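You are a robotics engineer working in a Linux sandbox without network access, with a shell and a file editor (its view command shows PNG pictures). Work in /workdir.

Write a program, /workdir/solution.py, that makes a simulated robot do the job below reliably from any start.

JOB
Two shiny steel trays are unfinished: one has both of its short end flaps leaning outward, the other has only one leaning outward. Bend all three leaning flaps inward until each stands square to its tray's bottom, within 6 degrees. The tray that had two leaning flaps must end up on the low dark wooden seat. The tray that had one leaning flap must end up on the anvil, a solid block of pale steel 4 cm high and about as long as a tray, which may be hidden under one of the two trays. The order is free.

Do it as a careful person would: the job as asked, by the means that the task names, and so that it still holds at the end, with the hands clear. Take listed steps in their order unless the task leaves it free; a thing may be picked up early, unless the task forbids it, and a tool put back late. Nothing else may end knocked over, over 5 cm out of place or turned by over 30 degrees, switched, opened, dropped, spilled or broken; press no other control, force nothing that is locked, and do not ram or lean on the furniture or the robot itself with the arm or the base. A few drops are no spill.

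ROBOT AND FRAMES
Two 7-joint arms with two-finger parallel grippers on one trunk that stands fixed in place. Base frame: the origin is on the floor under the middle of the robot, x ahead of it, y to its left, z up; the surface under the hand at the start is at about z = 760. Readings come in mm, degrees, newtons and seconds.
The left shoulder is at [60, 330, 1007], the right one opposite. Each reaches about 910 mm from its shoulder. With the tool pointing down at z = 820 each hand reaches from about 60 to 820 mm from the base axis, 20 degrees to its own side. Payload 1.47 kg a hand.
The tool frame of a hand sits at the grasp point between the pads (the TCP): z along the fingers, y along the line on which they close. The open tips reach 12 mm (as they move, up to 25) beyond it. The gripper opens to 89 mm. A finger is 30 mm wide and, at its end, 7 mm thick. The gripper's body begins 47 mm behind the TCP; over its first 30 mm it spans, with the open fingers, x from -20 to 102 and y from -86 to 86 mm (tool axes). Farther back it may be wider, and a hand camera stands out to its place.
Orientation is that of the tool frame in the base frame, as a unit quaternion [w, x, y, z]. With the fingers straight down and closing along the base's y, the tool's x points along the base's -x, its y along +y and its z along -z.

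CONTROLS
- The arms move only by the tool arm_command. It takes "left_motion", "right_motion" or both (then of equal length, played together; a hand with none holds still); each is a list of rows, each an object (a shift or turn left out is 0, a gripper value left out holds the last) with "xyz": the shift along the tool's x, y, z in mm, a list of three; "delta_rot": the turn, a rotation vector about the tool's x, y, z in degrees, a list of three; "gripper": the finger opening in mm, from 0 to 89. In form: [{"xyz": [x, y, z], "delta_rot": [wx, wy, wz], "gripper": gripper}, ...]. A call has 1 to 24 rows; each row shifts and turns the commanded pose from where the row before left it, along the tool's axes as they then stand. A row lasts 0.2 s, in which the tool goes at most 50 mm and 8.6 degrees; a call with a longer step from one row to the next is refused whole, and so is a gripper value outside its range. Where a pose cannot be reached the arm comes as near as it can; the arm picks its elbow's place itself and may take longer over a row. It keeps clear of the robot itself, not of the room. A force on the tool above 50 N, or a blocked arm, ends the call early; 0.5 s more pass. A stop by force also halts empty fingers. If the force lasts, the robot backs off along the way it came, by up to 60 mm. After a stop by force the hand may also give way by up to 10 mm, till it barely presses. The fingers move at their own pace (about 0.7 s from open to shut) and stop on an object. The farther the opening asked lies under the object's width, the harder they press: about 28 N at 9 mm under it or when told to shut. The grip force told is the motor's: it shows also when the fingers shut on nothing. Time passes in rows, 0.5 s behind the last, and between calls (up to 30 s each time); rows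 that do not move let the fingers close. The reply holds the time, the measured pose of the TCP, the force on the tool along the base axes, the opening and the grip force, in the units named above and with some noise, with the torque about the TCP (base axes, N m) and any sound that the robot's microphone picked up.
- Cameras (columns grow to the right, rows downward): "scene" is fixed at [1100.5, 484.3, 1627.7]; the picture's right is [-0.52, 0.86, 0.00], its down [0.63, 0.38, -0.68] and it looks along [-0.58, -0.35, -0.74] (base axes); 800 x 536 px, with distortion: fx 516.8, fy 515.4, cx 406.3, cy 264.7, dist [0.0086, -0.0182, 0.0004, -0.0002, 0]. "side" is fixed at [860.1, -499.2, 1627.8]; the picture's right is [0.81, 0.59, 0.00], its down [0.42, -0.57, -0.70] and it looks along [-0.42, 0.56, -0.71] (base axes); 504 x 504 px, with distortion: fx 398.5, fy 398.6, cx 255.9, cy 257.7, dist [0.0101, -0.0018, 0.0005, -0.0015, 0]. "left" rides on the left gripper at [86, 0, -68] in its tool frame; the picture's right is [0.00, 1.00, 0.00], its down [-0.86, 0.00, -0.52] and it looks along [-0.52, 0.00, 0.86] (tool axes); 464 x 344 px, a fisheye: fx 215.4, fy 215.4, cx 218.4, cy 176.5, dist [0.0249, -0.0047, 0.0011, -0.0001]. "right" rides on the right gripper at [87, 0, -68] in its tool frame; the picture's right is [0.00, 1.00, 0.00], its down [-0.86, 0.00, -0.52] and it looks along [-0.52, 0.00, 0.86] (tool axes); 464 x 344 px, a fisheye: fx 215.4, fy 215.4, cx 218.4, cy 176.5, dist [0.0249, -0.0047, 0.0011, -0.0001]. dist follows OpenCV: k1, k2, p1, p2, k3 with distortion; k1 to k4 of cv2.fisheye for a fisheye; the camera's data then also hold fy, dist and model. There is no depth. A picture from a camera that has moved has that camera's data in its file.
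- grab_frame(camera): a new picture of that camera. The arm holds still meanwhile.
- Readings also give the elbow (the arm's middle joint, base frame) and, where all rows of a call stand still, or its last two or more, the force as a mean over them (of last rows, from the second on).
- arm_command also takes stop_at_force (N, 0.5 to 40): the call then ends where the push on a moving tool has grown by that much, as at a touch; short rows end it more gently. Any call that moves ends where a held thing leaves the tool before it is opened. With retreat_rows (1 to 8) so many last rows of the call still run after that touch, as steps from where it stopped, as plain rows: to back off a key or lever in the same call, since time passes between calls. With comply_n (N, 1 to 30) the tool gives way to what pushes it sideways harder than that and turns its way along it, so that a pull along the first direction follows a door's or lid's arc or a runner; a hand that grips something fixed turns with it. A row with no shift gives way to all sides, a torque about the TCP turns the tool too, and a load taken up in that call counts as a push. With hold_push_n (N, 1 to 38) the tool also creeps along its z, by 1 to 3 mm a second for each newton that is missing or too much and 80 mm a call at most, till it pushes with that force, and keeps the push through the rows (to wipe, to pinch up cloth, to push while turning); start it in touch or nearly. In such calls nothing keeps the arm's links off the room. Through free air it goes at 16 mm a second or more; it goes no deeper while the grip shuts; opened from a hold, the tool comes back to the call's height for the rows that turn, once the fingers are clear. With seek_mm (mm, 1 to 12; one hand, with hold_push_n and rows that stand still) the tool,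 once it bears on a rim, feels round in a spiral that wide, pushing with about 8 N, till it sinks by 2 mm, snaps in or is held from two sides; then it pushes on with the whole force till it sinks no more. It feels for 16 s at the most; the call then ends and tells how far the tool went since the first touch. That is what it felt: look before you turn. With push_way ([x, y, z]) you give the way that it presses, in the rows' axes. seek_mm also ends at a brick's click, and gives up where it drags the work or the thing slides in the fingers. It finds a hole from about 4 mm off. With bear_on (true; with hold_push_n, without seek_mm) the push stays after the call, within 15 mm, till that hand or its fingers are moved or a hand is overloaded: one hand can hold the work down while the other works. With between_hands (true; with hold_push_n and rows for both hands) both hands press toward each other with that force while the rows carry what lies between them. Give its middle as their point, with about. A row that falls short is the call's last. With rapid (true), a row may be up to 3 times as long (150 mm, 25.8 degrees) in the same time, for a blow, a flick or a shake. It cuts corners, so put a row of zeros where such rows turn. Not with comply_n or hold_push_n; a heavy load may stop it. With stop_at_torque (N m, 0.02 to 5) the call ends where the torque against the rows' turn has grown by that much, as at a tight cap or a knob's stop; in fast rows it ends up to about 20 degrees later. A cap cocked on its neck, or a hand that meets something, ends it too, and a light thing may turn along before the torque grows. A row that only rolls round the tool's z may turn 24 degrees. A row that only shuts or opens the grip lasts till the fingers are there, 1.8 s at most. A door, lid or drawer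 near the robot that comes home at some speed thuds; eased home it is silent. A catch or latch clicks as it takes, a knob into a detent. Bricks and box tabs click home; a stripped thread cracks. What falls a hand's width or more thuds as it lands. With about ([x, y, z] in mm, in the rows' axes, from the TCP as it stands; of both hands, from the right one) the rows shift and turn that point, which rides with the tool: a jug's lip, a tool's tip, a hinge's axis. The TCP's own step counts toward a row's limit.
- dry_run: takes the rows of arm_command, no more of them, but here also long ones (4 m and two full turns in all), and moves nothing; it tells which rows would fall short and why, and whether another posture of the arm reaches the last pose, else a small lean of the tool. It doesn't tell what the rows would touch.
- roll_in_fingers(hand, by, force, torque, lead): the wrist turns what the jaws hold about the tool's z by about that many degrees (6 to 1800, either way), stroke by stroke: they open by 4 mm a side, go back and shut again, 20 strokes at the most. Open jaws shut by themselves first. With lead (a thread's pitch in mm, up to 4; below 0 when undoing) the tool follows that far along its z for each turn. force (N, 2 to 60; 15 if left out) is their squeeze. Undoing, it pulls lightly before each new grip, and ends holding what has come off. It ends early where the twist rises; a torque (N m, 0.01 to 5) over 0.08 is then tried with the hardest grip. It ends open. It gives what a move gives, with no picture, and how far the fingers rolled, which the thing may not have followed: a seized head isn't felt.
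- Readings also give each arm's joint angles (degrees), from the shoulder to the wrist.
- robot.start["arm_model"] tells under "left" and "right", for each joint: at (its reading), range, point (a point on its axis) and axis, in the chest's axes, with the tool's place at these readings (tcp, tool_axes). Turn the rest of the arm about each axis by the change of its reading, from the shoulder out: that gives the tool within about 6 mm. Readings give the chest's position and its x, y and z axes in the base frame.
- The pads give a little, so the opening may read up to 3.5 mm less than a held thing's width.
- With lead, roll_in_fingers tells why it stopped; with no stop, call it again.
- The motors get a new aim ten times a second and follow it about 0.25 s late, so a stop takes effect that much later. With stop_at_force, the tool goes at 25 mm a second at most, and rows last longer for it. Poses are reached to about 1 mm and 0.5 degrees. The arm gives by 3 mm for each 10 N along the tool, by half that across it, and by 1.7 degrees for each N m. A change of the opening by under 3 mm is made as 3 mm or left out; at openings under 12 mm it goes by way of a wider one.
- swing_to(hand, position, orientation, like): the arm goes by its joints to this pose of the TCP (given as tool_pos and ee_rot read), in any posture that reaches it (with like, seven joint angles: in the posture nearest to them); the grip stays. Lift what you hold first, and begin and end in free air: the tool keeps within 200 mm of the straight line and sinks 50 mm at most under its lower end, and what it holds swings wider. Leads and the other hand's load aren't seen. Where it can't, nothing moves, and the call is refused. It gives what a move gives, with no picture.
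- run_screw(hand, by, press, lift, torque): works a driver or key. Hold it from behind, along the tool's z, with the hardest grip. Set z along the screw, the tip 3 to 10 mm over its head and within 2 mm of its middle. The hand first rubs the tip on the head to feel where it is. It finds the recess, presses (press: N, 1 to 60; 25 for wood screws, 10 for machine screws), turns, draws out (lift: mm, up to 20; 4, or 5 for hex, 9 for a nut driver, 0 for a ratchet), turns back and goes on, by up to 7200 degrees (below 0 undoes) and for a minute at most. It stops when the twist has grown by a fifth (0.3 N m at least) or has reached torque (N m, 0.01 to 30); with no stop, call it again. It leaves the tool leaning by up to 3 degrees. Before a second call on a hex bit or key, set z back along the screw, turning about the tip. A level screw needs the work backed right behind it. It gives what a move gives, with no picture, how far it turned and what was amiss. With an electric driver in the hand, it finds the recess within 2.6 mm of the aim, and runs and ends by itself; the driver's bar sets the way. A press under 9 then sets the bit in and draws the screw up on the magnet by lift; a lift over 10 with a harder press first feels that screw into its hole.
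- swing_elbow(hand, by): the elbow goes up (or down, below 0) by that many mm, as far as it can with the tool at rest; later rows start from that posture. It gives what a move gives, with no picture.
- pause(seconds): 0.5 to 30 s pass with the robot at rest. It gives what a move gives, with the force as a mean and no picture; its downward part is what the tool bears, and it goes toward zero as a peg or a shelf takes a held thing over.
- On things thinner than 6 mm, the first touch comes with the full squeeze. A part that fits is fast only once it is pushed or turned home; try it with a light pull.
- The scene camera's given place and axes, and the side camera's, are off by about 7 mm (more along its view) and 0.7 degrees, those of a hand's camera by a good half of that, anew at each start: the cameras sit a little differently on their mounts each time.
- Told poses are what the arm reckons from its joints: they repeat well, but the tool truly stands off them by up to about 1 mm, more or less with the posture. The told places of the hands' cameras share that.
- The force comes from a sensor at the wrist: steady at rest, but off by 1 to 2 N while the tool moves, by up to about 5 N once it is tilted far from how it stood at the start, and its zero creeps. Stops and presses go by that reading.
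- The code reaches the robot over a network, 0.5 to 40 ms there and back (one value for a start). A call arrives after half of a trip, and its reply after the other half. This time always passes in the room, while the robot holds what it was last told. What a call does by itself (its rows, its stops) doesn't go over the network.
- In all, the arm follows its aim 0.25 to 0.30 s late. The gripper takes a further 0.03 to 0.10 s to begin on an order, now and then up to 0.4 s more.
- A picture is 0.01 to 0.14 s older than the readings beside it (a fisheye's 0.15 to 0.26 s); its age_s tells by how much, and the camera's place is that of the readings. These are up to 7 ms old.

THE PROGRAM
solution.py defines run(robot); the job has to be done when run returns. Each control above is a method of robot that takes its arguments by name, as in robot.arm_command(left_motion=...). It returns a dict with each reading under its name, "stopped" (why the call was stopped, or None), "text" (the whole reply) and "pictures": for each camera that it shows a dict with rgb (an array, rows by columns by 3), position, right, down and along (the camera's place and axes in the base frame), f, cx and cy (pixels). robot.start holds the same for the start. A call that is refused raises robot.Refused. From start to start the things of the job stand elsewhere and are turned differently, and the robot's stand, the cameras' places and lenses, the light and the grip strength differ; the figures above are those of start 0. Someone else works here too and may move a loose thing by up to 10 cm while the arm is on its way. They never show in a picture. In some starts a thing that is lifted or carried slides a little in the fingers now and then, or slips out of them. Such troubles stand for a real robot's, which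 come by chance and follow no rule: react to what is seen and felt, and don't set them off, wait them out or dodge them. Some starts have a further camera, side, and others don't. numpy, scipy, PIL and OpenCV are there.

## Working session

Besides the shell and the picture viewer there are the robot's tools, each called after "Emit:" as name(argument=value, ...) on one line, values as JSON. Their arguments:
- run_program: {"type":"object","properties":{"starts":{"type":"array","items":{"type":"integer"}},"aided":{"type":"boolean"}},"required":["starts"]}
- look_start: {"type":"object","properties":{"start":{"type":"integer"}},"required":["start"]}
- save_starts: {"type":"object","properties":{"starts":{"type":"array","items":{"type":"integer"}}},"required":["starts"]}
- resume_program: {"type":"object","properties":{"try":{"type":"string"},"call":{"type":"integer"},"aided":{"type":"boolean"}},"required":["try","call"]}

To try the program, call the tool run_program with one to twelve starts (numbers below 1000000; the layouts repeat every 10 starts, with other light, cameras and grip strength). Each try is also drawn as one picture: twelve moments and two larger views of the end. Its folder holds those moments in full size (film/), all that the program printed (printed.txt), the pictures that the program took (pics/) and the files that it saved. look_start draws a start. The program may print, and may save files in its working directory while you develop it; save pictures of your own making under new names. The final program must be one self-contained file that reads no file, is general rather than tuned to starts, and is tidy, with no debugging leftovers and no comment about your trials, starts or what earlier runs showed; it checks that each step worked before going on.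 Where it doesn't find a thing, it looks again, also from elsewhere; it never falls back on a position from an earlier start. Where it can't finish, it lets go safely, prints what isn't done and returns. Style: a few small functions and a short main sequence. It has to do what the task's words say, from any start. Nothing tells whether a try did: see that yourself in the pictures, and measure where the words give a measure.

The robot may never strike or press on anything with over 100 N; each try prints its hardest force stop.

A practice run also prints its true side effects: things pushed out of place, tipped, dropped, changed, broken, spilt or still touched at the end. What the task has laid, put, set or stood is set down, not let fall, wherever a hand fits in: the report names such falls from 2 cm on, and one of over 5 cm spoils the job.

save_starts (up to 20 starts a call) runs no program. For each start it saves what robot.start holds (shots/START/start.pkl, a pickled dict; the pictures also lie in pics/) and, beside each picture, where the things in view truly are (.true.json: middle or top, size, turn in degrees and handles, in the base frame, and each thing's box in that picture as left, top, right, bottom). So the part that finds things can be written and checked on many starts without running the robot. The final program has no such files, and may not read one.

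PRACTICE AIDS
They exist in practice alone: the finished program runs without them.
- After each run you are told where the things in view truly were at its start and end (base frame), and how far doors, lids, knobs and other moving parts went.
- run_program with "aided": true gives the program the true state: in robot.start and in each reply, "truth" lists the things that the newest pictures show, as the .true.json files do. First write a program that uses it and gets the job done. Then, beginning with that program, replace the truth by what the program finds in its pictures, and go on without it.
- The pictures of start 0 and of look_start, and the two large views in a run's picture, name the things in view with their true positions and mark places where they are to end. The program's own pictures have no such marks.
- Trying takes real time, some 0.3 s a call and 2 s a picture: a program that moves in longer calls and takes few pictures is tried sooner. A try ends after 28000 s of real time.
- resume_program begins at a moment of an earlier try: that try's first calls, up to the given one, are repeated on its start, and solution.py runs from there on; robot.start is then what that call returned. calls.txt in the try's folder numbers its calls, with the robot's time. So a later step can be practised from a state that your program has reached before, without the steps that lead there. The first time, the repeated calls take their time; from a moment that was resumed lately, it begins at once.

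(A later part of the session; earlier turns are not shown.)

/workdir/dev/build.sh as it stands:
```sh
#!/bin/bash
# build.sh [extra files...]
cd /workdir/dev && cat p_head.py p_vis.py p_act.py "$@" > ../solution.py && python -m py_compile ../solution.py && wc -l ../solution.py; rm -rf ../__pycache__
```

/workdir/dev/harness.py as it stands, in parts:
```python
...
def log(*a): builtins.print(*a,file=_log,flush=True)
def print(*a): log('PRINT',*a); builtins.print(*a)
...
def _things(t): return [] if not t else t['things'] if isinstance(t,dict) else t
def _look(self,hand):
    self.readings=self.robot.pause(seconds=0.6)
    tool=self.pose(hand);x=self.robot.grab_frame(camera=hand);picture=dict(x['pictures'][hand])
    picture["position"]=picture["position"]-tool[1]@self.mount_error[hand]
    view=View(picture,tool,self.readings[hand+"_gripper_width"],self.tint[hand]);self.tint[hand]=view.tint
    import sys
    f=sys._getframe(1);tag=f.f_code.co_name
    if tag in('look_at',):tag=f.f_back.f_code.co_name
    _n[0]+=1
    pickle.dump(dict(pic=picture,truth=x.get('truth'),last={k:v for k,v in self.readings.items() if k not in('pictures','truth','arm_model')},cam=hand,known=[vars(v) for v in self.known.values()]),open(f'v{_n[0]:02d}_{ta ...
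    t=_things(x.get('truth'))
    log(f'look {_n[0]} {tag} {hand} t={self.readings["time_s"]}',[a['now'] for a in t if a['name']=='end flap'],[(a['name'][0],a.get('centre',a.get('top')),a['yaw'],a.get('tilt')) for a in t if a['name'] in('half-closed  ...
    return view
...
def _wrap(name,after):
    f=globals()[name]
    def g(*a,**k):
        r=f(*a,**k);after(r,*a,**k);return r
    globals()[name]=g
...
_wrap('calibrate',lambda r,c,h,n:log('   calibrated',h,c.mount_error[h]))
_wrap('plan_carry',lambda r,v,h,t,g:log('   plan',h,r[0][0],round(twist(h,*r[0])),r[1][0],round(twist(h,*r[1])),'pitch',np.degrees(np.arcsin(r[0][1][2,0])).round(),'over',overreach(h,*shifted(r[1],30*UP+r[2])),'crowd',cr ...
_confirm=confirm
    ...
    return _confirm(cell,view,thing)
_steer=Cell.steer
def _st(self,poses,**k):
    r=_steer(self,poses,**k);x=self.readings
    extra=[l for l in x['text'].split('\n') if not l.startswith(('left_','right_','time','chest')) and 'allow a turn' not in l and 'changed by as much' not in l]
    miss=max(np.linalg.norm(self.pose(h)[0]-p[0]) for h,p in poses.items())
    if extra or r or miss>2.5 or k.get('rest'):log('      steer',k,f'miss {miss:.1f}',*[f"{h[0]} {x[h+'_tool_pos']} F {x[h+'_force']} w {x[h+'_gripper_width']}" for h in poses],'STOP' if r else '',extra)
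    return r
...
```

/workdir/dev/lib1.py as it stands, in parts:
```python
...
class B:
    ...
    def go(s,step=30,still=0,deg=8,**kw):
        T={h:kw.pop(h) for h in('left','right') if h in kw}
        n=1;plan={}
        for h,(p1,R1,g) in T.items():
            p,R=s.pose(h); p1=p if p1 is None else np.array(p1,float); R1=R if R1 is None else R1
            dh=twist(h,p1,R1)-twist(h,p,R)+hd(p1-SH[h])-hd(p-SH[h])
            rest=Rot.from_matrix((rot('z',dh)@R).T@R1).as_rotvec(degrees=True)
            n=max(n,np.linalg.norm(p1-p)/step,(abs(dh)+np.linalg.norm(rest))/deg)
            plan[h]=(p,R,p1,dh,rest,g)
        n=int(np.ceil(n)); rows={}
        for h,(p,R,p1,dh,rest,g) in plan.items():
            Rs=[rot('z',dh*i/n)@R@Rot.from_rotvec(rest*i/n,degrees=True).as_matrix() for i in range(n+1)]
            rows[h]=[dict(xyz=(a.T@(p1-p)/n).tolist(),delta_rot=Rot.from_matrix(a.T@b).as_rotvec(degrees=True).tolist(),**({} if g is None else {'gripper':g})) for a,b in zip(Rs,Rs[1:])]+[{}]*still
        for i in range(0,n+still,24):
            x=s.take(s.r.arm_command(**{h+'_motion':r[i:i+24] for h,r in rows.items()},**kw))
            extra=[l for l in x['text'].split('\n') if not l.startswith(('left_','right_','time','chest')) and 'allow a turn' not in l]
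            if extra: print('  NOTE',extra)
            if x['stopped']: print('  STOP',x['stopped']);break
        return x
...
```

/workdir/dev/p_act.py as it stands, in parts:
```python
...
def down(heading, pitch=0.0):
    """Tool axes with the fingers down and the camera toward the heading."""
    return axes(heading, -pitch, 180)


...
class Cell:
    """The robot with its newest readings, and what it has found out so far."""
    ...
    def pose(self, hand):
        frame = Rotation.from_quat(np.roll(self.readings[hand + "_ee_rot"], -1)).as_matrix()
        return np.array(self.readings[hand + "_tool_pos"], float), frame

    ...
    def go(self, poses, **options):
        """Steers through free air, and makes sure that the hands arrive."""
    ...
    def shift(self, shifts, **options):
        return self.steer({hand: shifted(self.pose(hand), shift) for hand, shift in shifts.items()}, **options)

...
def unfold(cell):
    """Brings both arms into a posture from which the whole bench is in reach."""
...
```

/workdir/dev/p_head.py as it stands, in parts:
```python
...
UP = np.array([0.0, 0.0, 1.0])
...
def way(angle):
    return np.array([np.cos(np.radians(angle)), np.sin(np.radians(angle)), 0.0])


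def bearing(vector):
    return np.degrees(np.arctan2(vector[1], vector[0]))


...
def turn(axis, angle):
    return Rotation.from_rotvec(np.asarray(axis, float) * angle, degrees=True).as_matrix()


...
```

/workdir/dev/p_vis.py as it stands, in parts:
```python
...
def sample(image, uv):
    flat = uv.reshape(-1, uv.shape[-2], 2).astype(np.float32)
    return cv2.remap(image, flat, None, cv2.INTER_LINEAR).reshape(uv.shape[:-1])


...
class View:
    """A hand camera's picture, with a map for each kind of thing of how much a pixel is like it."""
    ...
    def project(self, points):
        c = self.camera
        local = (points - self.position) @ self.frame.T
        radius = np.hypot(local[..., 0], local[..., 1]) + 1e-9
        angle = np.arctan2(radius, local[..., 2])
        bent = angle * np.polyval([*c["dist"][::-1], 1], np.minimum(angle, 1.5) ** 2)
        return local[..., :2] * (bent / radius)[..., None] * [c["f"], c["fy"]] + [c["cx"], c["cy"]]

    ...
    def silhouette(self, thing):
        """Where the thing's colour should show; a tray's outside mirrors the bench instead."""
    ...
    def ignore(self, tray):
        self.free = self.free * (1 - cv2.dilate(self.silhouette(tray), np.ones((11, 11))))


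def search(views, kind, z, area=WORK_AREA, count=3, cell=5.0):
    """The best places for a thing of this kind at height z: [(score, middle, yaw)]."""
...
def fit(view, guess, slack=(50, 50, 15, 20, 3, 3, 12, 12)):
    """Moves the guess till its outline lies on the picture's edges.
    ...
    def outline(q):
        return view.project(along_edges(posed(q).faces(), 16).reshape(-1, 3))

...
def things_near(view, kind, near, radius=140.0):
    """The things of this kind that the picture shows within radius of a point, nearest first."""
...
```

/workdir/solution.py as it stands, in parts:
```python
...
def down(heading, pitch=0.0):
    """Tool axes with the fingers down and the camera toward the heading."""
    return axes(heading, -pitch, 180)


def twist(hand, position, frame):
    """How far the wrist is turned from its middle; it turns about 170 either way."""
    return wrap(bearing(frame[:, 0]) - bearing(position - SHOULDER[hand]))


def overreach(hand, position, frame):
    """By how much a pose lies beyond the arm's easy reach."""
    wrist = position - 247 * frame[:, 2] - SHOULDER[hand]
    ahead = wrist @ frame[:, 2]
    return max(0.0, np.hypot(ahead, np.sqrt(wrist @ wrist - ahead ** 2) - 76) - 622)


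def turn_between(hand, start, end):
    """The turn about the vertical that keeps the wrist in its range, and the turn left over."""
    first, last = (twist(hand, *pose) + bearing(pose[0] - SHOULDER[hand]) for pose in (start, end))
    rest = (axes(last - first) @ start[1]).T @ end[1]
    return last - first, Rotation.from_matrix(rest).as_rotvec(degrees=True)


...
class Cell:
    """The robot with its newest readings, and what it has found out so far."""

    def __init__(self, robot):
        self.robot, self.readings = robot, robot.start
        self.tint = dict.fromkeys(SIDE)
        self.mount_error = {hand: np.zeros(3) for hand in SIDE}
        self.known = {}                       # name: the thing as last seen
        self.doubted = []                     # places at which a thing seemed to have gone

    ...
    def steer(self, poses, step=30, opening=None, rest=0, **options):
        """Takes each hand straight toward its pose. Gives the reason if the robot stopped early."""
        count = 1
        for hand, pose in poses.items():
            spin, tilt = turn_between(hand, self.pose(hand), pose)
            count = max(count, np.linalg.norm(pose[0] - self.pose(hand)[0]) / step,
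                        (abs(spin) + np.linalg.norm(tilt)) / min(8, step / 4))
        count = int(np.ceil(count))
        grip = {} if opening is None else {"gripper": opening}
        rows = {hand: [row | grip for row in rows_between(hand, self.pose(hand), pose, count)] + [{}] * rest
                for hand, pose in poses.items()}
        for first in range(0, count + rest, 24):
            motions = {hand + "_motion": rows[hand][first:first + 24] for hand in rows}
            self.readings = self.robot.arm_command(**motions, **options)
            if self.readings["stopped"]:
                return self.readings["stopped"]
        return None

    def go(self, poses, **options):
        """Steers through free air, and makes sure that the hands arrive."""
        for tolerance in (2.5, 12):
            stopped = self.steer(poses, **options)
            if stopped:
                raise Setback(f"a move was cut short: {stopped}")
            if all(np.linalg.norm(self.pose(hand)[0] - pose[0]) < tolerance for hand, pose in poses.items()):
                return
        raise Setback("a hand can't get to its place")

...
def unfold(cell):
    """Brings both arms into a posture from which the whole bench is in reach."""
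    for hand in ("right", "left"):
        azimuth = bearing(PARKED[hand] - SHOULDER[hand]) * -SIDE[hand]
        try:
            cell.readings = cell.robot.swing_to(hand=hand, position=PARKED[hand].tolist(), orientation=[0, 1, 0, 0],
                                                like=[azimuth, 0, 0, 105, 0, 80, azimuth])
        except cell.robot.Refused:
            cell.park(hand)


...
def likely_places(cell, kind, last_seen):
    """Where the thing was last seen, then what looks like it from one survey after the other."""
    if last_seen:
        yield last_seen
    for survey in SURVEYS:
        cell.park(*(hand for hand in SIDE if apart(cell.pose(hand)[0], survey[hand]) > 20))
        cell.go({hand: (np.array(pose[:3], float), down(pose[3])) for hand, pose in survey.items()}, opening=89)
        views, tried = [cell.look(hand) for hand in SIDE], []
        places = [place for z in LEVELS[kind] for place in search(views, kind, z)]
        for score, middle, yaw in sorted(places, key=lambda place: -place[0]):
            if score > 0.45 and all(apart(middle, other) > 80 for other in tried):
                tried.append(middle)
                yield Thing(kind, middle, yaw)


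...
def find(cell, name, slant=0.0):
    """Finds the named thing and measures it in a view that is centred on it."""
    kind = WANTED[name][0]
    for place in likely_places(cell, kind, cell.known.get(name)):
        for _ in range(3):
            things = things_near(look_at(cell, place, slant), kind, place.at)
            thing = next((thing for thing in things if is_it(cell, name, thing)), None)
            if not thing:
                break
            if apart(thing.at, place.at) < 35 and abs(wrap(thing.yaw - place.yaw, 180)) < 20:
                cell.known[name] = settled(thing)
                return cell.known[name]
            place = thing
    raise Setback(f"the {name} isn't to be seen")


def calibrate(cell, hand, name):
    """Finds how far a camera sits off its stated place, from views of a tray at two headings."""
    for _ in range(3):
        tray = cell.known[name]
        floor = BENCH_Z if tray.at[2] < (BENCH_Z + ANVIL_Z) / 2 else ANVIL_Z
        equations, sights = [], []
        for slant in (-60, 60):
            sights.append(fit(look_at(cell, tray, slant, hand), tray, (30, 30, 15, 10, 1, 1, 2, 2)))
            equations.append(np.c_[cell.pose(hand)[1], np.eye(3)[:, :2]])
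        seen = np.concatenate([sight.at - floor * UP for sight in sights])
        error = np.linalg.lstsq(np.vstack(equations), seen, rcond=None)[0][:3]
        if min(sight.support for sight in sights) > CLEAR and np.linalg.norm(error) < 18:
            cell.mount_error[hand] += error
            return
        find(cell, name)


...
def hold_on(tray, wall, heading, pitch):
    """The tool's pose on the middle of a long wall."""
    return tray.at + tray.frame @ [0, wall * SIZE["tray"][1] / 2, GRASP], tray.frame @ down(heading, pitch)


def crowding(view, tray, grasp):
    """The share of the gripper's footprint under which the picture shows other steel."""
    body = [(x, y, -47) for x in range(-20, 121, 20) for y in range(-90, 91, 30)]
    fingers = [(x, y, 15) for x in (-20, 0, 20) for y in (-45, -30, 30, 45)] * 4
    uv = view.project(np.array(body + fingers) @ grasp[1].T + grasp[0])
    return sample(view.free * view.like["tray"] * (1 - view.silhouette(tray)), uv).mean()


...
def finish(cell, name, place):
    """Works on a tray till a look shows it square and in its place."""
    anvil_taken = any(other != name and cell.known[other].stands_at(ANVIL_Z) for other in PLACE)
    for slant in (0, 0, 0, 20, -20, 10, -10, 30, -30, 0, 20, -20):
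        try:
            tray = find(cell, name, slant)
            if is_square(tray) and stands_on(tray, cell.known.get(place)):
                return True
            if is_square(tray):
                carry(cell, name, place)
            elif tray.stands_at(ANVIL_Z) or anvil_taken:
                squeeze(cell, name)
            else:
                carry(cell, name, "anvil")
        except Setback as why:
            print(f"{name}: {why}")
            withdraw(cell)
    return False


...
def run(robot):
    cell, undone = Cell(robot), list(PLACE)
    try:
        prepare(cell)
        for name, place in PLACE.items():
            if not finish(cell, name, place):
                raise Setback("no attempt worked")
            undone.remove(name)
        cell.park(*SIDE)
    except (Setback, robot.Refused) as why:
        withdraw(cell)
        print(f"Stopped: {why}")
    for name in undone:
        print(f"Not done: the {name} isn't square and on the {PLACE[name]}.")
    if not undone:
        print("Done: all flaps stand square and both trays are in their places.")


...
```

```bash
cd /workdir && cat > dev/x_push.py <<'E'
def run(robot):
    c=Cell(robot);unfold(c)
    t=_things(robot.grab_frame(camera='scene').get('truth'))
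    S=[a for a in t if 'seat' in a['name']][0];A=[a for a in t if a['name']=='anvil block'][0]
    log([a for a in t if 'seat' in a['name'] or 'anvil' in a['name']])
    for name,p,u,z,d in (('seat',np.array(S['centre']),way(S['yaw']+90),815,66),('anvil',np.array(A['top']),way(0),800,48)):
        if u[0]<0:u=-u
        if name=='anvil':
            R=turn(way(-90),35)@down(180-90);q=np.array([*(p-u*(d+45))[:2],790])
        else:
            R=down(bearing(u)-90);q=np.array([*(p-u*(d+35))[:2],z])
        c.go({'left':(q+150*UP,R)},opening=0);c.go({'left':(q,R)},step=10,stop_at_force=8)
        for i in range(3):
            r=c.shift({'left':u*18},step=3,rest=3);log(name,c.pose('left')[0],c.readings['left_force'],r)
            if np.linalg.norm(c.readings['left_force'])>25:break
        c.shift({'left':-u*50},step=10);c.shift({'left':UP*200})
        t=_things(robot.grab_frame(camera='scene').get('truth'))
        log([(a['name'],a.get('centre'),a['yaw']) for a in t if 'seat' in a['name'] or 'anvil' in a['name'] or 'closed' in a['name']])
E
dev/build.sh harness.py x_push.py
```

```text
786 ../solution.py
```

Emit:
run_program(starts=[1], aided=true)

```text
start 1: the program ran to its end; ended at 53 s after 19 calls; force stops 0; side effects: none; picture: runs/008_start1/film.png
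truly, at the start (base frame, mm): end flap middle [490.0, 49.0, 821.0], turned to 62.0 degrees (shut 0.0, open 90.0); end flap middle [490.0, 251.0, 821.0], turned to 62.0 degrees (shut 0.0, open 90.0); half-closed steel tray middle [490.0, 150.0, 800.0], turned -90.0 degrees; low wooden seat middle [766.0, 329.0, 789.0], turned -117.0 degrees; unclosed steel tray middle [454.0, -82.0, 760.0], turned -109.0 degrees; anvil block top [490.0, 150.0, 800.0], turned -90.0 degrees; end flap middle [421.0, -177.0, 781.0], turned to 62.0 degrees (shut 0.0, open 90.0); long flap middle [402.0, -64.0, 784.0], turned to 90.0 degrees (shut 0.0, open 90.0); long flap middle [435.0, 150.0, 824.0], turned to 90.0 degrees (shut 0.0, open 90.0); long flap middle [506.0, -100.0, 784.0], turned to 90.0 degrees (shut 0.0, open 90.0); end flap middle [484.0, 3.0, 784.0], turned to 90.0 degrees (shut 0.0, open 90.0); long flap middle [545.0, 150.0, 824.0], turned to 90.0 degrees (shut 0.0, open 90.0); small steel tray middle [640.0, -275.0, 917.0], turned -168.0 degrees; steel anvil block middle [490.0, 150.0, 780.0], turned -90.0 degrees; small steel tray middle [608.0, -277.0, 811.0], turned -97.0 degrees; small steel tray middle [669.0, -344.0, 927.0], turned -150.0 degrees
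truly, at the end (base frame, mm): end flap middle [503.0, 49.0, 821.0], turned to 62.0 degrees (shut 0.0, open 90.0); end flap middle [501.0, 251.0, 821.0], turned to 62.0 degrees (shut 0.0, open 90.0); half-closed steel tray middle [502.0, 150.0, 800.0], turned -89.0 degrees; low wooden seat middle [796.0, 314.0, 789.0], turned -117.0 degrees; unclosed steel tray middle [454.0, -82.0, 760.0], turned -109.0 degrees; anvil block top [494.0, 150.0, 800.0], turned -90.0 degrees; end flap middle [421.0, -177.0, 781.0], turned to 62.0 degrees (shut 0.0, open 90.0); long flap middle [447.0, 149.0, 824.0], turned to 90.0 degrees (shut 0.0, open 90.0); steel anvil block middle [494.0, 150.0, 780.0], turned -90.0 degrees; long flap middle [557.0, 151.0, 824.0], turned to 90.0 degrees (shut 0.0, open 90.0); end flap middle [484.0, 3.0, 784.0], turned to 90.0 degrees (shut 0.0, open 90.0); long flap middle [402.0, -64.0, 784.0], turned to 90.0 degrees (shut 0.0, open 90.0); small steel tray middle [669.0, -344.0, 927.0], turned -150.0 degrees; long flap middle [506.0, -100.0, 784.0], turned to 90.0 degrees (shut 0.0, open 90.0); small steel tray middle [640.0, -275.0, 917.0], turned -168.0 degrees; steel tray middle [653.0, -305.0, 864.0], turned -113.0 degrees
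truly, parts that move: end flap turns from 0 (shut) to 90 (open) degrees: 62 at the start, 62 to 62 on the way, 62 at the end; end flap turns from 0 (shut) to 90 (open) degrees: 62 at the start, 62 to 62 on the way, 62 at the end; end flap turns from 0 (shut) to 90 (open) degrees: 62 at the start, 62 to 62 on the way, 62 at the end; long flap turns from 0 (shut) to 90 (open) degrees: 90 at the start, 90 to 90 on the way, 90 at the end; long flap turns from 0 (shut) to 90 (open) degrees: 90 at the start, 90 to 90 on the way, 90 at the end; long flap turns from 0 (shut) to 90 (open) degrees: 90 at the start, 90 to 90 on the way, 90 at the end; end flap turns from 0 (shut) to 90 (open) degrees: 90 at the start, 90 to 90 on the way, 90 at the end; long flap turns from 0 (shut) to 90 (open) degrees: 90 at the start, 90 to 90 on the way, 90 at the end
```

```bash
cd /workdir && cut -c1-700 runs/008_start1/log.txt | grep -v steer
```

```text
[{'name': 'low wooden seat', 'centre': [766.0, 329.0, 789.0], 'size': [270.0, 132.0, 58.0], 'yaw': -117.0, 'tilt': 0, 'foot_top_z': [760.0, 818.0]}, {'name': 'anvil block', 'top': [490.0, 150.0, 800.0], 'size': [166.0, 90.0], 'yaw': -90.0}, {'name': 'steel anvil block', 'centre': [490.0, 150.0, 780.0], 'size': [172.0, 96.0, 40.0], 'yaw': -90.0, 'tilt': 0, 'foot_top_z': [760.0, 800.0]}]
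seat [692.8 365.9 815. ] [-0.1, -0.3, -0.7] None
seat [708.8 357.1 815.6] [-1.4, 1.4, 0.2] None
seat [725.  349.4 816.2] [-2.5, 1.4, 0.4] None
[('half-closed steel tray', [490.0, 150.0, 800.0], -90.0), ('low wooden seat', [796.0, 314.0, 789.0], -117.0), ('unclosed steel tray', [454.0, -82.0, 760.0], -109.0), ('anvil block', None, -90.0), ('steel anvil block', [490.0, 150.0, 780.0], -90.0)]
anvil [414.7 149.6 789.9] [0.1, -0.3, -0.8] None
anvil [422.2 149.7 790. ] [-24.3, 0.6, 8.0] None
[('half-closed steel tray', [502.0, 150.0, 800.0], -89.0), ('low wooden seat', [796.0, 314.0, 789.0], -117.0), ('unclosed steel tray', [454.0, -82.0, 760.0], -109.0), ('anvil block', None, -90.0), ('steel anvil block', [494.0, 150.0, 780.0], -90.0)]
```

```bash
cd /workdir && cat > dev/p_head.py <<'E'
"""Square the leaning end flaps of two steel trays and stand each tray in its place.

The hand cameras find trays, seat and anvil by colour and outline. Both hands squeeze a tray
from its ends to bend the flaps; one hand carries it by a long wall. Units: mm, degrees, N.
"""
from dataclasses import dataclass, replace
from itertools import cycle, product

import cv2
import numpy as np
from scipy.spatial.transform import Rotation

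TWO, ONE = "tray with two leaning flaps", "tray with one leaning flap"
PLACE = {TWO: "seat", ONE: "anvil"}
WANTED = {TWO: ("tray", 2), ONE: ("tray", 1), "seat": ("seat", 0), "anvil": ("anvil", 0)}

BENCH_Z, ANVIL_Z, SEAT_Z = 760.0, 800.0, 818.0
LEVELS = {"tray": (BENCH_Z, ANVIL_Z, SEAT_Z), "anvil": (ANVIL_Z,), "seat": (SEAT_Z,)}
SIZE = {"tray": (180.0, 110.0), "anvil": (172.0, 96.0), "seat": (270.0, 132.0)}
WALL = 47.0                                   # height of a tray's walls and flaps
PLANK = 20.0                                  # thickness of the seat's top
LEANING, SQUARE = 62.0, 90.0                  # flap angles
WORK_AREA = (230.0, 980.0, -450.0, 560.0)     # x from, x to, y from, y to
CLEAR = 0.7                                   # share of an outline that must show for a thing to count
GRASP = 30.0                                  # height of the TCP over a held tray's bottom
LIFT = 30.0                                   # clearance under a carried tray
PRESSED = 105.6                               # from a tray's middle to the TCP of a hand on a square flap

UP = np.array([0.0, 0.0, 1.0])
SIDE = {"left": 1, "right": -1}
SHOULDER = {hand: np.array([60.0, 330.0 * side, 1007.0]) for hand, side in SIDE.items()}
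PARKED = {hand: np.array([380.0, 430.0 * side, 1080.0]) for hand, side in SIDE.items()}
CAMERA = np.array([86.0, 0.0, -68.0])         # a hand's camera in its tool frame
SURVEYS = (                                   # x, y, z and heading of each hand
    {"left": (600, 330, 1120, 80), "right": (480, -130, 1120, 0)},
    {"left": (480, 130, 1120, 0), "right": (560, -300, 1120, -60)},
    {"left": (650, 200, 1100, -10), "right": (360, -200, 1140, 30)},
)


# ---------------------------------------------------------------- geometry

def way(angle):
    return np.array([np.cos(np.radians(angle)), np.sin(np.radians(angle)), 0.0])


def bearing(vector):
    return np.degrees(np.arctan2(vector[1], vector[0]))


def wrap(angle, period=360.0):
    return (angle + period / 2) % period - period / 2


def turn(axis, angle):
    return Rotation.from_rotvec(np.asarray(axis, float) * angle, degrees=True).as_matrix()


def axes(yaw, pitch=0.0, roll=0.0):
    return Rotation.from_euler("ZYX", [yaw, pitch, roll], degrees=True).as_matrix()


def apart(a, b):
    """Level distance between two points."""
    return np.hypot(a[0] - b[0], a[1] - b[1])


@dataclass
class Thing:
    """A tray (middle of its bottom), or the seat or the anvil (middle of its top)."""
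    kind: str
    at: np.ndarray
    yaw: float
    tilt: tuple = (0.0, 0.0)
    flaps: tuple = (SQUARE, SQUARE)           # at the +x and the -x end
    support: float = 0.0                      # share of its outline that a picture confirmed

    @property
    def frame(self):
        return axes(self.yaw, *self.tilt)

    @property
    def leaning(self):
        return sum(angle < (LEANING + SQUARE) / 2 for angle in self.flaps)

    @property
    def height(self):
        """The height of the surface that it lies flat on, if it does."""
        z = min(LEVELS[self.kind], key=lambda z: abs(z - self.at[2]))
        return z if abs(z - self.at[2]) < 14 and np.hypot(*self.tilt) < 5 else None

    def faces(self):
        """Corners of its faces, wound so that the normals point out of the coloured side."""
        x, y = np.array(SIZE[self.kind]) / 2
        base = np.array([[x, -y, 0], [x, y, 0], [-x, y, 0], [-x, -y, 0]])
        faces = [base]
        if self.kind != "anvil":
            height = WALL if self.kind == "tray" else -PLANK
            for i, angle in enumerate(np.radians([self.flaps[0], 90, self.flaps[1], 90])):
                rise = height * (way(90 * i) * np.cos(angle) + UP * np.sin(angle))
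                inset = way(90 * i + 90) * (1.5 if i % 2 == 0 else 0)
                a, b = base[i] + inset, base[(i + 1) % 4] - inset
                faces.append([b, a, a + rise, b + rise])
        return np.array(faces) @ self.frame.T + self.at
E
cat > dev/p_act.py <<'E'


# ---------------------------------------------------------------- moving

class Setback(Exception):
    """A step did not work out, but may be tried again."""


class Stuck(Exception):
    """The job can't be finished."""


def down(heading, pitch=0.0):
    """Tool axes with the fingers down and the camera toward the heading."""
    return axes(heading, -pitch, 180)


def shifted(pose, shift):
    return pose[0] + shift, pose[1]


def twist(hand, position, frame):
    """How far the wrist is turned from its middle; it turns about 170 either way."""
    return wrap(bearing(frame[:, 0]) - bearing(position - SHOULDER[hand]))


def overreach(hand, position, frame):
    """By how much a pose lies beyond the arm's easy reach."""
    wrist = position - 247 * frame[:, 2] - SHOULDER[hand]
    ahead = wrist @ frame[:, 2]
    return max(0.0, np.hypot(ahead, np.sqrt(wrist @ wrist - ahead ** 2) - 76) - 622)


def turn_between(hand, start, end):
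    """The turn about the vertical that keeps the wrist in its range, and the turn left over."""
    first, last = (twist(hand, *pose) + bearing(pose[0] - SHOULDER[hand]) for pose in (start, end))
    rest = (axes(last - first) @ start[1]).T @ end[1]
    return last - first, Rotation.from_matrix(rest).as_rotvec(degrees=True)


def rows_needed(hand, start, end, step):
    spin, rest = turn_between(hand, start, end)
    angle = abs(spin) + np.linalg.norm(rest)
    return int(max(np.linalg.norm(end[0] - start[0]) / step, angle / min(8, step / 4))) + 1


def rows_between(hand, start, end, count):
    spin, rest = turn_between(hand, start, end)
    frames = [axes(spin * share) @ start[1] @ turn(rest, share) for share in np.linspace(0, 1, count + 1)]
    return [{"xyz": (a.T @ (end[0] - start[0]) / count).tolist(),
             "delta_rot": Rotation.from_matrix(a.T @ b).as_rotvec(degrees=True).tolist()}
            for a, b in zip(frames, frames[1:])]


class Cell:
    """The robot with its newest readings, and what it has found out so far."""

    def __init__(self, robot):
        self.robot, self.readings = robot, robot.start
        self.tint = dict.fromkeys(SIDE)
        self.mount_error = {hand: np.zeros(3) for hand in SIDE}
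        self.slants = cycle((0, 20, -20))     # each look differs from the last, in case of glare
        self.known = {}                       # each thing as last seen, by its name
        self.doubted = []                     # places from which a thing seemed to have gone

    def pose(self, hand):
        frame = Rotation.from_quat(np.roll(self.readings[hand + "_ee_rot"], -1)).as_matrix()
        return np.array(self.readings[hand + "_tool_pos"], float), frame

    def holds(self, hand):
        return 0.35 < self.readings[hand + "_gripper_width"] < 6

    def look(self, hand):
        self.readings = self.robot.pause(seconds=0.6)     # pictures lag behind the arm
        picture = dict(self.robot.grab_frame(camera=hand)["pictures"][hand])
        picture["position"] = picture["position"] - self.pose(hand)[1] @ self.mount_error[hand]
        view = View(picture, self.pose(hand), self.readings[hand + "_gripper_width"], self.tint[hand])
        self.tint[hand] = view.tint
        return view

    def steer(self, poses, step=30, opening=None, rest=0, **options):
        """Takes each hand straight toward its pose. Gives the reason if the robot stopped early."""
        count = max(rows_needed(hand, self.pose(hand), pose, step) for hand, pose in poses.items())
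        grip = {} if opening is None else {"gripper": opening}
        rows = {hand: [row | grip for row in rows_between(hand, self.pose(hand), pose, count)] + [{}] * rest
                for hand, pose in poses.items()}
        for first in range(0, count + rest, 24):
            motions = {hand + "_motion": rows[hand][first:first + 24] for hand in rows}
            self.readings = self.robot.arm_command(**motions, **options)
            if self.readings["stopped"]:
                return self.readings["stopped"]
        return None

    def go(self, poses, exact=True, **options):
        """Steers through free air, and makes sure that the hands arrive."""
        for tolerance in (2.5, 17) if exact else (np.inf,):
            stopped = self.steer(poses, **options)
            if stopped:
                raise Setback(f"a move was cut short ({stopped})")
            if all(np.linalg.norm(self.pose(hand)[0] - pose[0]) < tolerance for hand, pose in poses.items()):
                return
        raise Setback("a hand can't get to its place")

    def shift(self, shifts, **options):
        self.steer({hand: shifted(self.pose(hand), shift) for hand, shift in shifts.items()}, **options)

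    def grip(self, hand, opening):
        self.readings = self.robot.arm_command(**{hand + "_motion": [{"gripper": opening}, {}, {}]})

    def park(self, *hands):
        poses = {hand: (PARKED[hand], down(0)) for hand in hands if apart(self.pose(hand)[0], PARKED[hand]) > 20}
        if poses:
            self.go(poses, exact=False, opening=89)


def unfold(cell):
    """Brings both arms into a posture from which the whole bench is in reach."""
    for hand in ("right", "left"):
        azimuth = -SIDE[hand] * float(bearing(PARKED[hand] - SHOULDER[hand]))
        try:
            cell.readings = cell.robot.swing_to(hand=hand, position=PARKED[hand].tolist(), orientation=[0, 1, 0, 0],
                                                like=[azimuth, 0, 0, 105, 0, 80, azimuth])
        except cell.robot.Refused:
            cell.park(hand)


def withdraw(cell):
    """Lowers a held tray till it stands and lets go of it; lifts both hands clear of the work."""
    for hand in SIDE:
        if cell.holds(hand):
            cell.shift({hand: (BENCH_Z + GRASP - 8 - cell.pose(hand)[0][2]) * UP}, step=4, stop_at_force=5)
            cell.grip(hand, 45)
        if cell.pose(hand)[0][2] < 920:
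            cell.shift({hand: (930 - cell.pose(hand)[0][2]) * UP}, step=20)


# ---------------------------------------------------------------- finding

def look_at(cell, thing, hand=None, slant=None):
    """A view from above, with the thing's length about across the picture."""
    hand = hand or ("left" if thing.at[1] > 0 else "right")
    cell.park(*(other for other in SIDE if other != hand))
    target = np.array([*thing.at[:2], max(thing.at[2] + WALL * (thing.kind == "tray"), BENCH_Z + WALL)])
    azimuth = bearing(target - SHOULDER[hand])
    heading = azimuth + wrap(thing.yaw + 90 - azimuth, 180) + (slant or next(cell.slants))
    for lean in range(0, 35, 5):
        frame = turn(way(azimuth - 90), lean) @ down(heading)
        position = target - frame @ (280 * np.array([-0.22, 0, 0.975]) + CAMERA)
        if not overreach(hand, position, frame):
            break
    cell.go({hand: (position, frame)}, exact=False, opening=89)
    return cell.look(hand)


def likely_places(cell, kind, last_seen):
    """Where the thing was last seen, then what looks like it from one survey after the other."""
    if last_seen:
        yield from (last_seen, last_seen)
    for survey in SURVEYS:
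        cell.park(*SIDE)
        cell.go({hand: (np.array(pose[:3], float), down(pose[3])) for hand, pose in survey.items()}, exact=False)
        views, tried = [cell.look(hand) for hand in SIDE], []
        places = [place for z in LEVELS[kind] for place in search(views, kind, z)]
        for score, middle, yaw in sorted(places, key=lambda place: -place[0]):
            if score > 0.45 and all(apart(middle, other) > 80 for other in tried):
                tried.append(middle)
                yield Thing(kind, middle, yaw)


def is_it(cell, name, thing):
    """Tells the trays apart by their leaning flaps, and by where they were last seen."""
    last_seen = cell.known.get(name)
    if thing.kind != "tray" or not last_seen:
        return thing.leaning == WANTED[name][1]
    distance = apart(thing.at, last_seen.at)
    return distance < 45 or (distance < 250 and thing.leaning == last_seen.leaning)


def spot(cell, name, place):
    """The named thing, if a look at this place shows it."""
    view = look_at(cell, place)
    if place.kind == "seat":
        view.ignore(cell.known[TWO])
    return next((thing for thing in things_near(view, place.kind, place.at) if is_it(cell, name, thing)), None)


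def find(cell, name):
    """Finds the named thing and measures it in a view that is centred on it."""
    for place in likely_places(cell, WANTED[name][0], cell.known.get(name)):
        thing = spot(cell, name, place)
        if thing and (apart(thing.at, place.at) > 35 or abs(wrap(thing.yaw - place.yaw, 180)) > 20):
            thing = spot(cell, name, thing)
        if thing:
            if thing.height:
                thing = replace(thing, at=np.array([*thing.at[:2], thing.height]), tilt=(0.0, 0.0))
            cell.known[name] = thing
            return thing
    raise Stuck(f"the {name} isn't to be seen")


def find_place(cell, place, tray):
    """Finds the seat or the anvil. While the tray hides the anvil, the last sight of it counts."""
    if place == "anvil" and tray.height == ANVIL_Z:
        return cell.known.setdefault(place, Thing(place, tray.at, tray.yaw))
    return find(cell, place)


def calibrate(cell, hand, name):
    """Finds how far a camera sits off its stated place, from views of a tray at two headings."""
    for _ in range(3):
        tray, equations, sights = cell.known[name], [], []
        floor = BENCH_Z if tray.at[2] < (BENCH_Z + ANVIL_Z) / 2 else ANVIL_Z
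        for slant in (-60, 60):
            sights.append(fit(look_at(cell, tray, hand, slant), tray, (30, 30, 15, 10, 1, 1, 2, 2)))
            equations.append(np.c_[cell.pose(hand)[1], np.eye(3)[:, :2]])
        seen = np.concatenate([sight.at - floor * UP for sight in sights])
        error = np.linalg.lstsq(np.vstack(equations), seen, rcond=None)[0][:3]
        if min(sight.support for sight in sights) > CLEAR and np.linalg.norm(error) < 18:
            cell.mount_error[hand] += error
            return
        find(cell, name)


def has_moved(cell, view, thing):
    """Whether the view misses a thing; a thing that was missed and then found in its place stays."""
    seen = fit(view, thing, (20, 20, 4, 5, 1, 1, 2, 2))
    in_place = seen.support > CLEAR and apart(seen.at, thing.at) < 14 and abs(seen.yaw - thing.yaw) < 6
    if in_place or any(apart(thing.at, place) < 6 for place in cell.doubted):
        return False
    cell.doubted.append(thing.at)
    return True


# ---------------------------------------------------------------- bending

def press_inward(cell, middle, outward):
    """Closes the hands in on each other, step by step, till they are a square tray's length apart."""
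    for _ in range(14):
        excess = {hand: (cell.pose(hand)[0] - middle) @ out - PRESSED for hand, out in outward.items()}
        push = max(cell.readings[hand + "_force"] @ out for hand, out in outward.items())
        if sum(excess.values()) < 0 or push > 40:
            return
        give = 0.6 * max(0, 18 - push)        # the arms yield this much before a flap does
        cell.shift({hand: -out * (min(excess[hand] + 1, 7) + give) for hand, out in outward.items()}, step=4, rest=3)


def squeeze(cell, name):
    """Presses both end flaps upright between the flat sides of the two hands' fingers."""
    tray = cell.known[name]
    outward = {hand: side * way(tray.yaw % 180) for hand, side in SIDE.items()}

    def beside_ends(height):
        return {hand: (tray.at + 146 * out + height * UP, down(bearing(out))) for hand, out in outward.items()}

    cell.go(beside_ends(150), opening=89)
    if has_moved(cell, cell.look("left"), tray):
        raise Setback("it isn't where it was")
    cell.go(beside_ends(85), step=20, opening=55)
    cell.go(beside_ends(35), step=10, stop_at_force=8)
    press_inward(cell, tray.at, outward)
    cell.known[name] = replace(tray, flaps=(SQUARE, SQUARE))
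    cell.shift({hand: 45 * out for hand, out in outward.items()}, step=8)
    cell.go(beside_ends(150), exact=False)


# ---------------------------------------------------------------- carrying

def hold_on(tray, wall, heading, pitch):
    """The tool's pose on the middle of a long wall."""
    return tray.at + tray.frame @ [0, wall * SIZE["tray"][1] / 2, GRASP], tray.frame @ down(heading, pitch)


def carried(tray, grasp, pose):
    """Where a tray that was taken at the grasp is with the tool at this pose."""
    turned = pose[1] @ grasp[1].T
    yaw, *tilt = Rotation.from_matrix(turned @ tray.frame).as_euler("ZYX", degrees=True)
    return replace(tray, at=pose[0] + turned @ (tray.at - grasp[0]), yaw=yaw, tilt=tuple(tilt))


def crowding(view, tray, grasp):
    """The share of the gripper's footprint under which the picture shows other steel."""
    body = [(x, y, -47) for x in range(-20, 121, 20) for y in range(-90, 91, 30)]
    fingers = [(x, y, 15) for x in (-20, 0, 20) for y in (-45, -30, 30, 45)] * 4
    uv = view.project(np.array(body + fingers) @ grasp[1].T + grasp[0])
    return sample(view.free * view.like["tray"] * (1 - view.silhouette(tray)), uv).mean()


def peek_pose(cell, hand, release, goal):
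    """The pose from which the goal shows beside the held tray, if there is reach and room for it."""
    aside = way(bearing(goal.at - release[0])) * (95 - SIZE[goal.kind][1] / 2)
    pose, other = shifted(release, aside + LIFT * UP), cell.known[TWO]
    hemmed_in = goal.kind == "anvil" and other.height == SEAT_Z and apart(other.at, goal.at + aside) < 235
    return None if hemmed_in or overreach(hand, *pose) > 12 else pose


def plan_carry(cell, hand, tray, goal):
    """Chooses the poses for taking and for leaving the tray that are easiest on the arm."""
    view, plans = look_at(cell, tray, hand), []
    for wall, heading, pitch, reverse in product((1, -1), (0, 180), (0, -8, 8, -16, 16), (0, 180)):
        placed = Thing("tray", goal.at, goal.yaw + reverse)
        grasp, release = (hold_on(thing, wall, heading, pitch) for thing in (tray, placed))
        cost = 0.1 * abs(turn_between(hand, grasp, release)[0]) + 0.5 * abs(pitch)
        cost += 100 * crowding(view, tray, grasp) + (0 if peek_pose(cell, hand, release, goal) else 15)
        for pose in shifted(grasp, 110 * UP), shifted(release, LIFT * UP):
            cost += overreach(hand, *pose) + max(0, abs(twist(hand, *pose)) - 110)
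        plans.append((cost, grasp, release))
    return min(plans, key=lambda plan: plan[0])[1:]


def pick(cell, hand, tray, grasp):
    """Comes down over the wall, with a look before and after, and pinches it."""
    cell.go({hand: shifted(grasp, 110 * UP)}, opening=45)
    if has_moved(cell, cell.look(hand), tray):
        raise Setback("it isn't where it was")
    cell.go({hand: shifted(grasp, -50 * grasp[1][:, 2])}, step=20)
    cell.go({hand: grasp}, step=10, stop_at_force=6)
    if has_moved(cell, cell.look(hand), tray):
        raise Setback("it isn't between the fingers")
    cell.grip(hand, 0)
    if not cell.holds(hand):
        cell.grip(hand, 45)
        raise Setback("the fingers missed its wall")


def bring_over(cell, hand, tray, grasp, release, goal):
    """Carries the tray low over the goal; back to where it stood if the goal has gone."""
    lifted = shifted(grasp, (max(0, release[0][2] - grasp[0][2]) + LIFT) * UP)
    peek = peek_pose(cell, hand, release, goal)
    cell.go({hand: lifted}, step=15)
    if peek:
        cell.go({hand: peek}, step=24)
        view = cell.look(hand)
        view.ignore(carried(tray, grasp, cell.pose(hand)))
        if has_moved(cell, view, goal):
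            del cell.known[goal.kind]
            cell.go({hand: lifted}, step=24)
            raise Setback(f"the {goal.kind} isn't where it was")
    cell.go({hand: shifted(release, LIFT * UP)}, step=24)


def carry(cell, name, goal):
    """Takes the tray by a long wall and stands it on the seat or the anvil."""
    tray = cell.known[name]
    hand = "left" if tray.at[1] + goal.at[1] > 0 else "right"
    grasp, release = plan_carry(cell, hand, tray, goal)
    pick(cell, hand, tray, grasp)
    try:
        bring_over(cell, hand, tray, grasp, release, goal)
    finally:
        cell.known[name] = carried(tray, grasp, shifted(cell.pose(hand), -LIFT * UP))
        withdraw(cell)


# ---------------------------------------------------------------- the job

def is_square(tray):
    return sum(abs(angle - SQUARE) for angle in tray.flaps) < 5


def stands_on(tray, goal):
    return tray.height == goal.at[2] and apart(tray.at, goal.at) < 20 and abs(wrap(tray.yaw - goal.yaw, 180)) < 10


def advance(cell, name):
    """Looks at a tray and does what it needs next. True if it needs nothing more."""
    tray = find(cell, name)
    anvil_taken = name != ONE and cell.known[ONE].at[2] > BENCH_Z + 20
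    if is_square(tray):
        goal = find_place(cell, PLACE[name], tray)
        if stands_on(tray, goal):
            return True
        carry(cell, name, goal)
    elif anvil_taken or stands_on(tray, find_place(cell, "anvil", tray)):
        squeeze(cell, name)
    else:
        carry(cell, name, cell.known["anvil"])
    return False


def finish(cell, name):
    """Works on a tray till a look shows it square and in its place."""
    for _ in range(12):
        try:
            if advance(cell, name):
                return
        except Setback as why:
            print(f"The {name}: {why}.")
            withdraw(cell)
    raise Stuck(f"the {name} resists every attempt")


def prepare(cell):
    """Finds both trays, and trues each camera on the tray on its side."""
    unfold(cell)
    trays = {name: find(cell, name) for name in PLACE}
    for hand, name in zip(SIDE, sorted(trays, key=lambda name: -trays[name].at[1])):
        calibrate(cell, hand, name)


def run(robot):
    cell, undone = Cell(robot), {TWO, ONE}
    try:
        prepare(cell)
        for name in (TWO, ONE, TWO):          # the last round makes sure that the first still holds
            undone.add(name)
            finish(cell, name)
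            undone.remove(name)
        cell.park(*SIDE)
        print("Done: all flaps stand square and both trays are in their places.")
    except (Setback, Stuck, robot.Refused) as why:
        withdraw(cell)
        print(f"Stopped: {why}.")
    for name in sorted(undone):
        print(f"Not done: the {name} isn't known to be square and on the {PLACE[name]}.")
E
python - <<'E'
s=open('/workdir/dev/harness.py').read()
a=s.index("_wrap('plan_carry'");b=s.index("_steer=Cell.steer")
s=s[:a]+'''_wrap('plan_carry',lambda r,c,h,t,g:log('   plan',h,r[0][0],round(twist(h,*r[0])),r[1][0],round(twist(h,*r[1])),'pitch',np.degrees(np.arcsin(r[0][1][2,0])).round(),'over',round(overreach(h,*shifted(r[1],30*UP))),'peek',bool(peek_pose(c,h,r[1],g))))
def _hm(r,cell,view,thing):
    s=fit(view,thing,(20,20,4,5,1,1,2,2));log('   confirm',thing.kind,s.at-thing.at,round(s.yaw-thing.yaw,1),round(s.support,2),'MOVED' if r else '')
_wrap('has_moved',_hm)
'''+s[b:]
s=s.replace("    if tag in('look_at',):tag=f.f_back.f_code.co_name","    if tag in('look_at',):tag=f.f_back.f_code.co_name\n    if tag=='spot':tag='spot_'+f.f_back.f_locals['place'].kind")
open('/workdir/dev/harness.py','w').write(s)
E
dev/build.sh harness.py
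```

```text
791 ../solution.py
```

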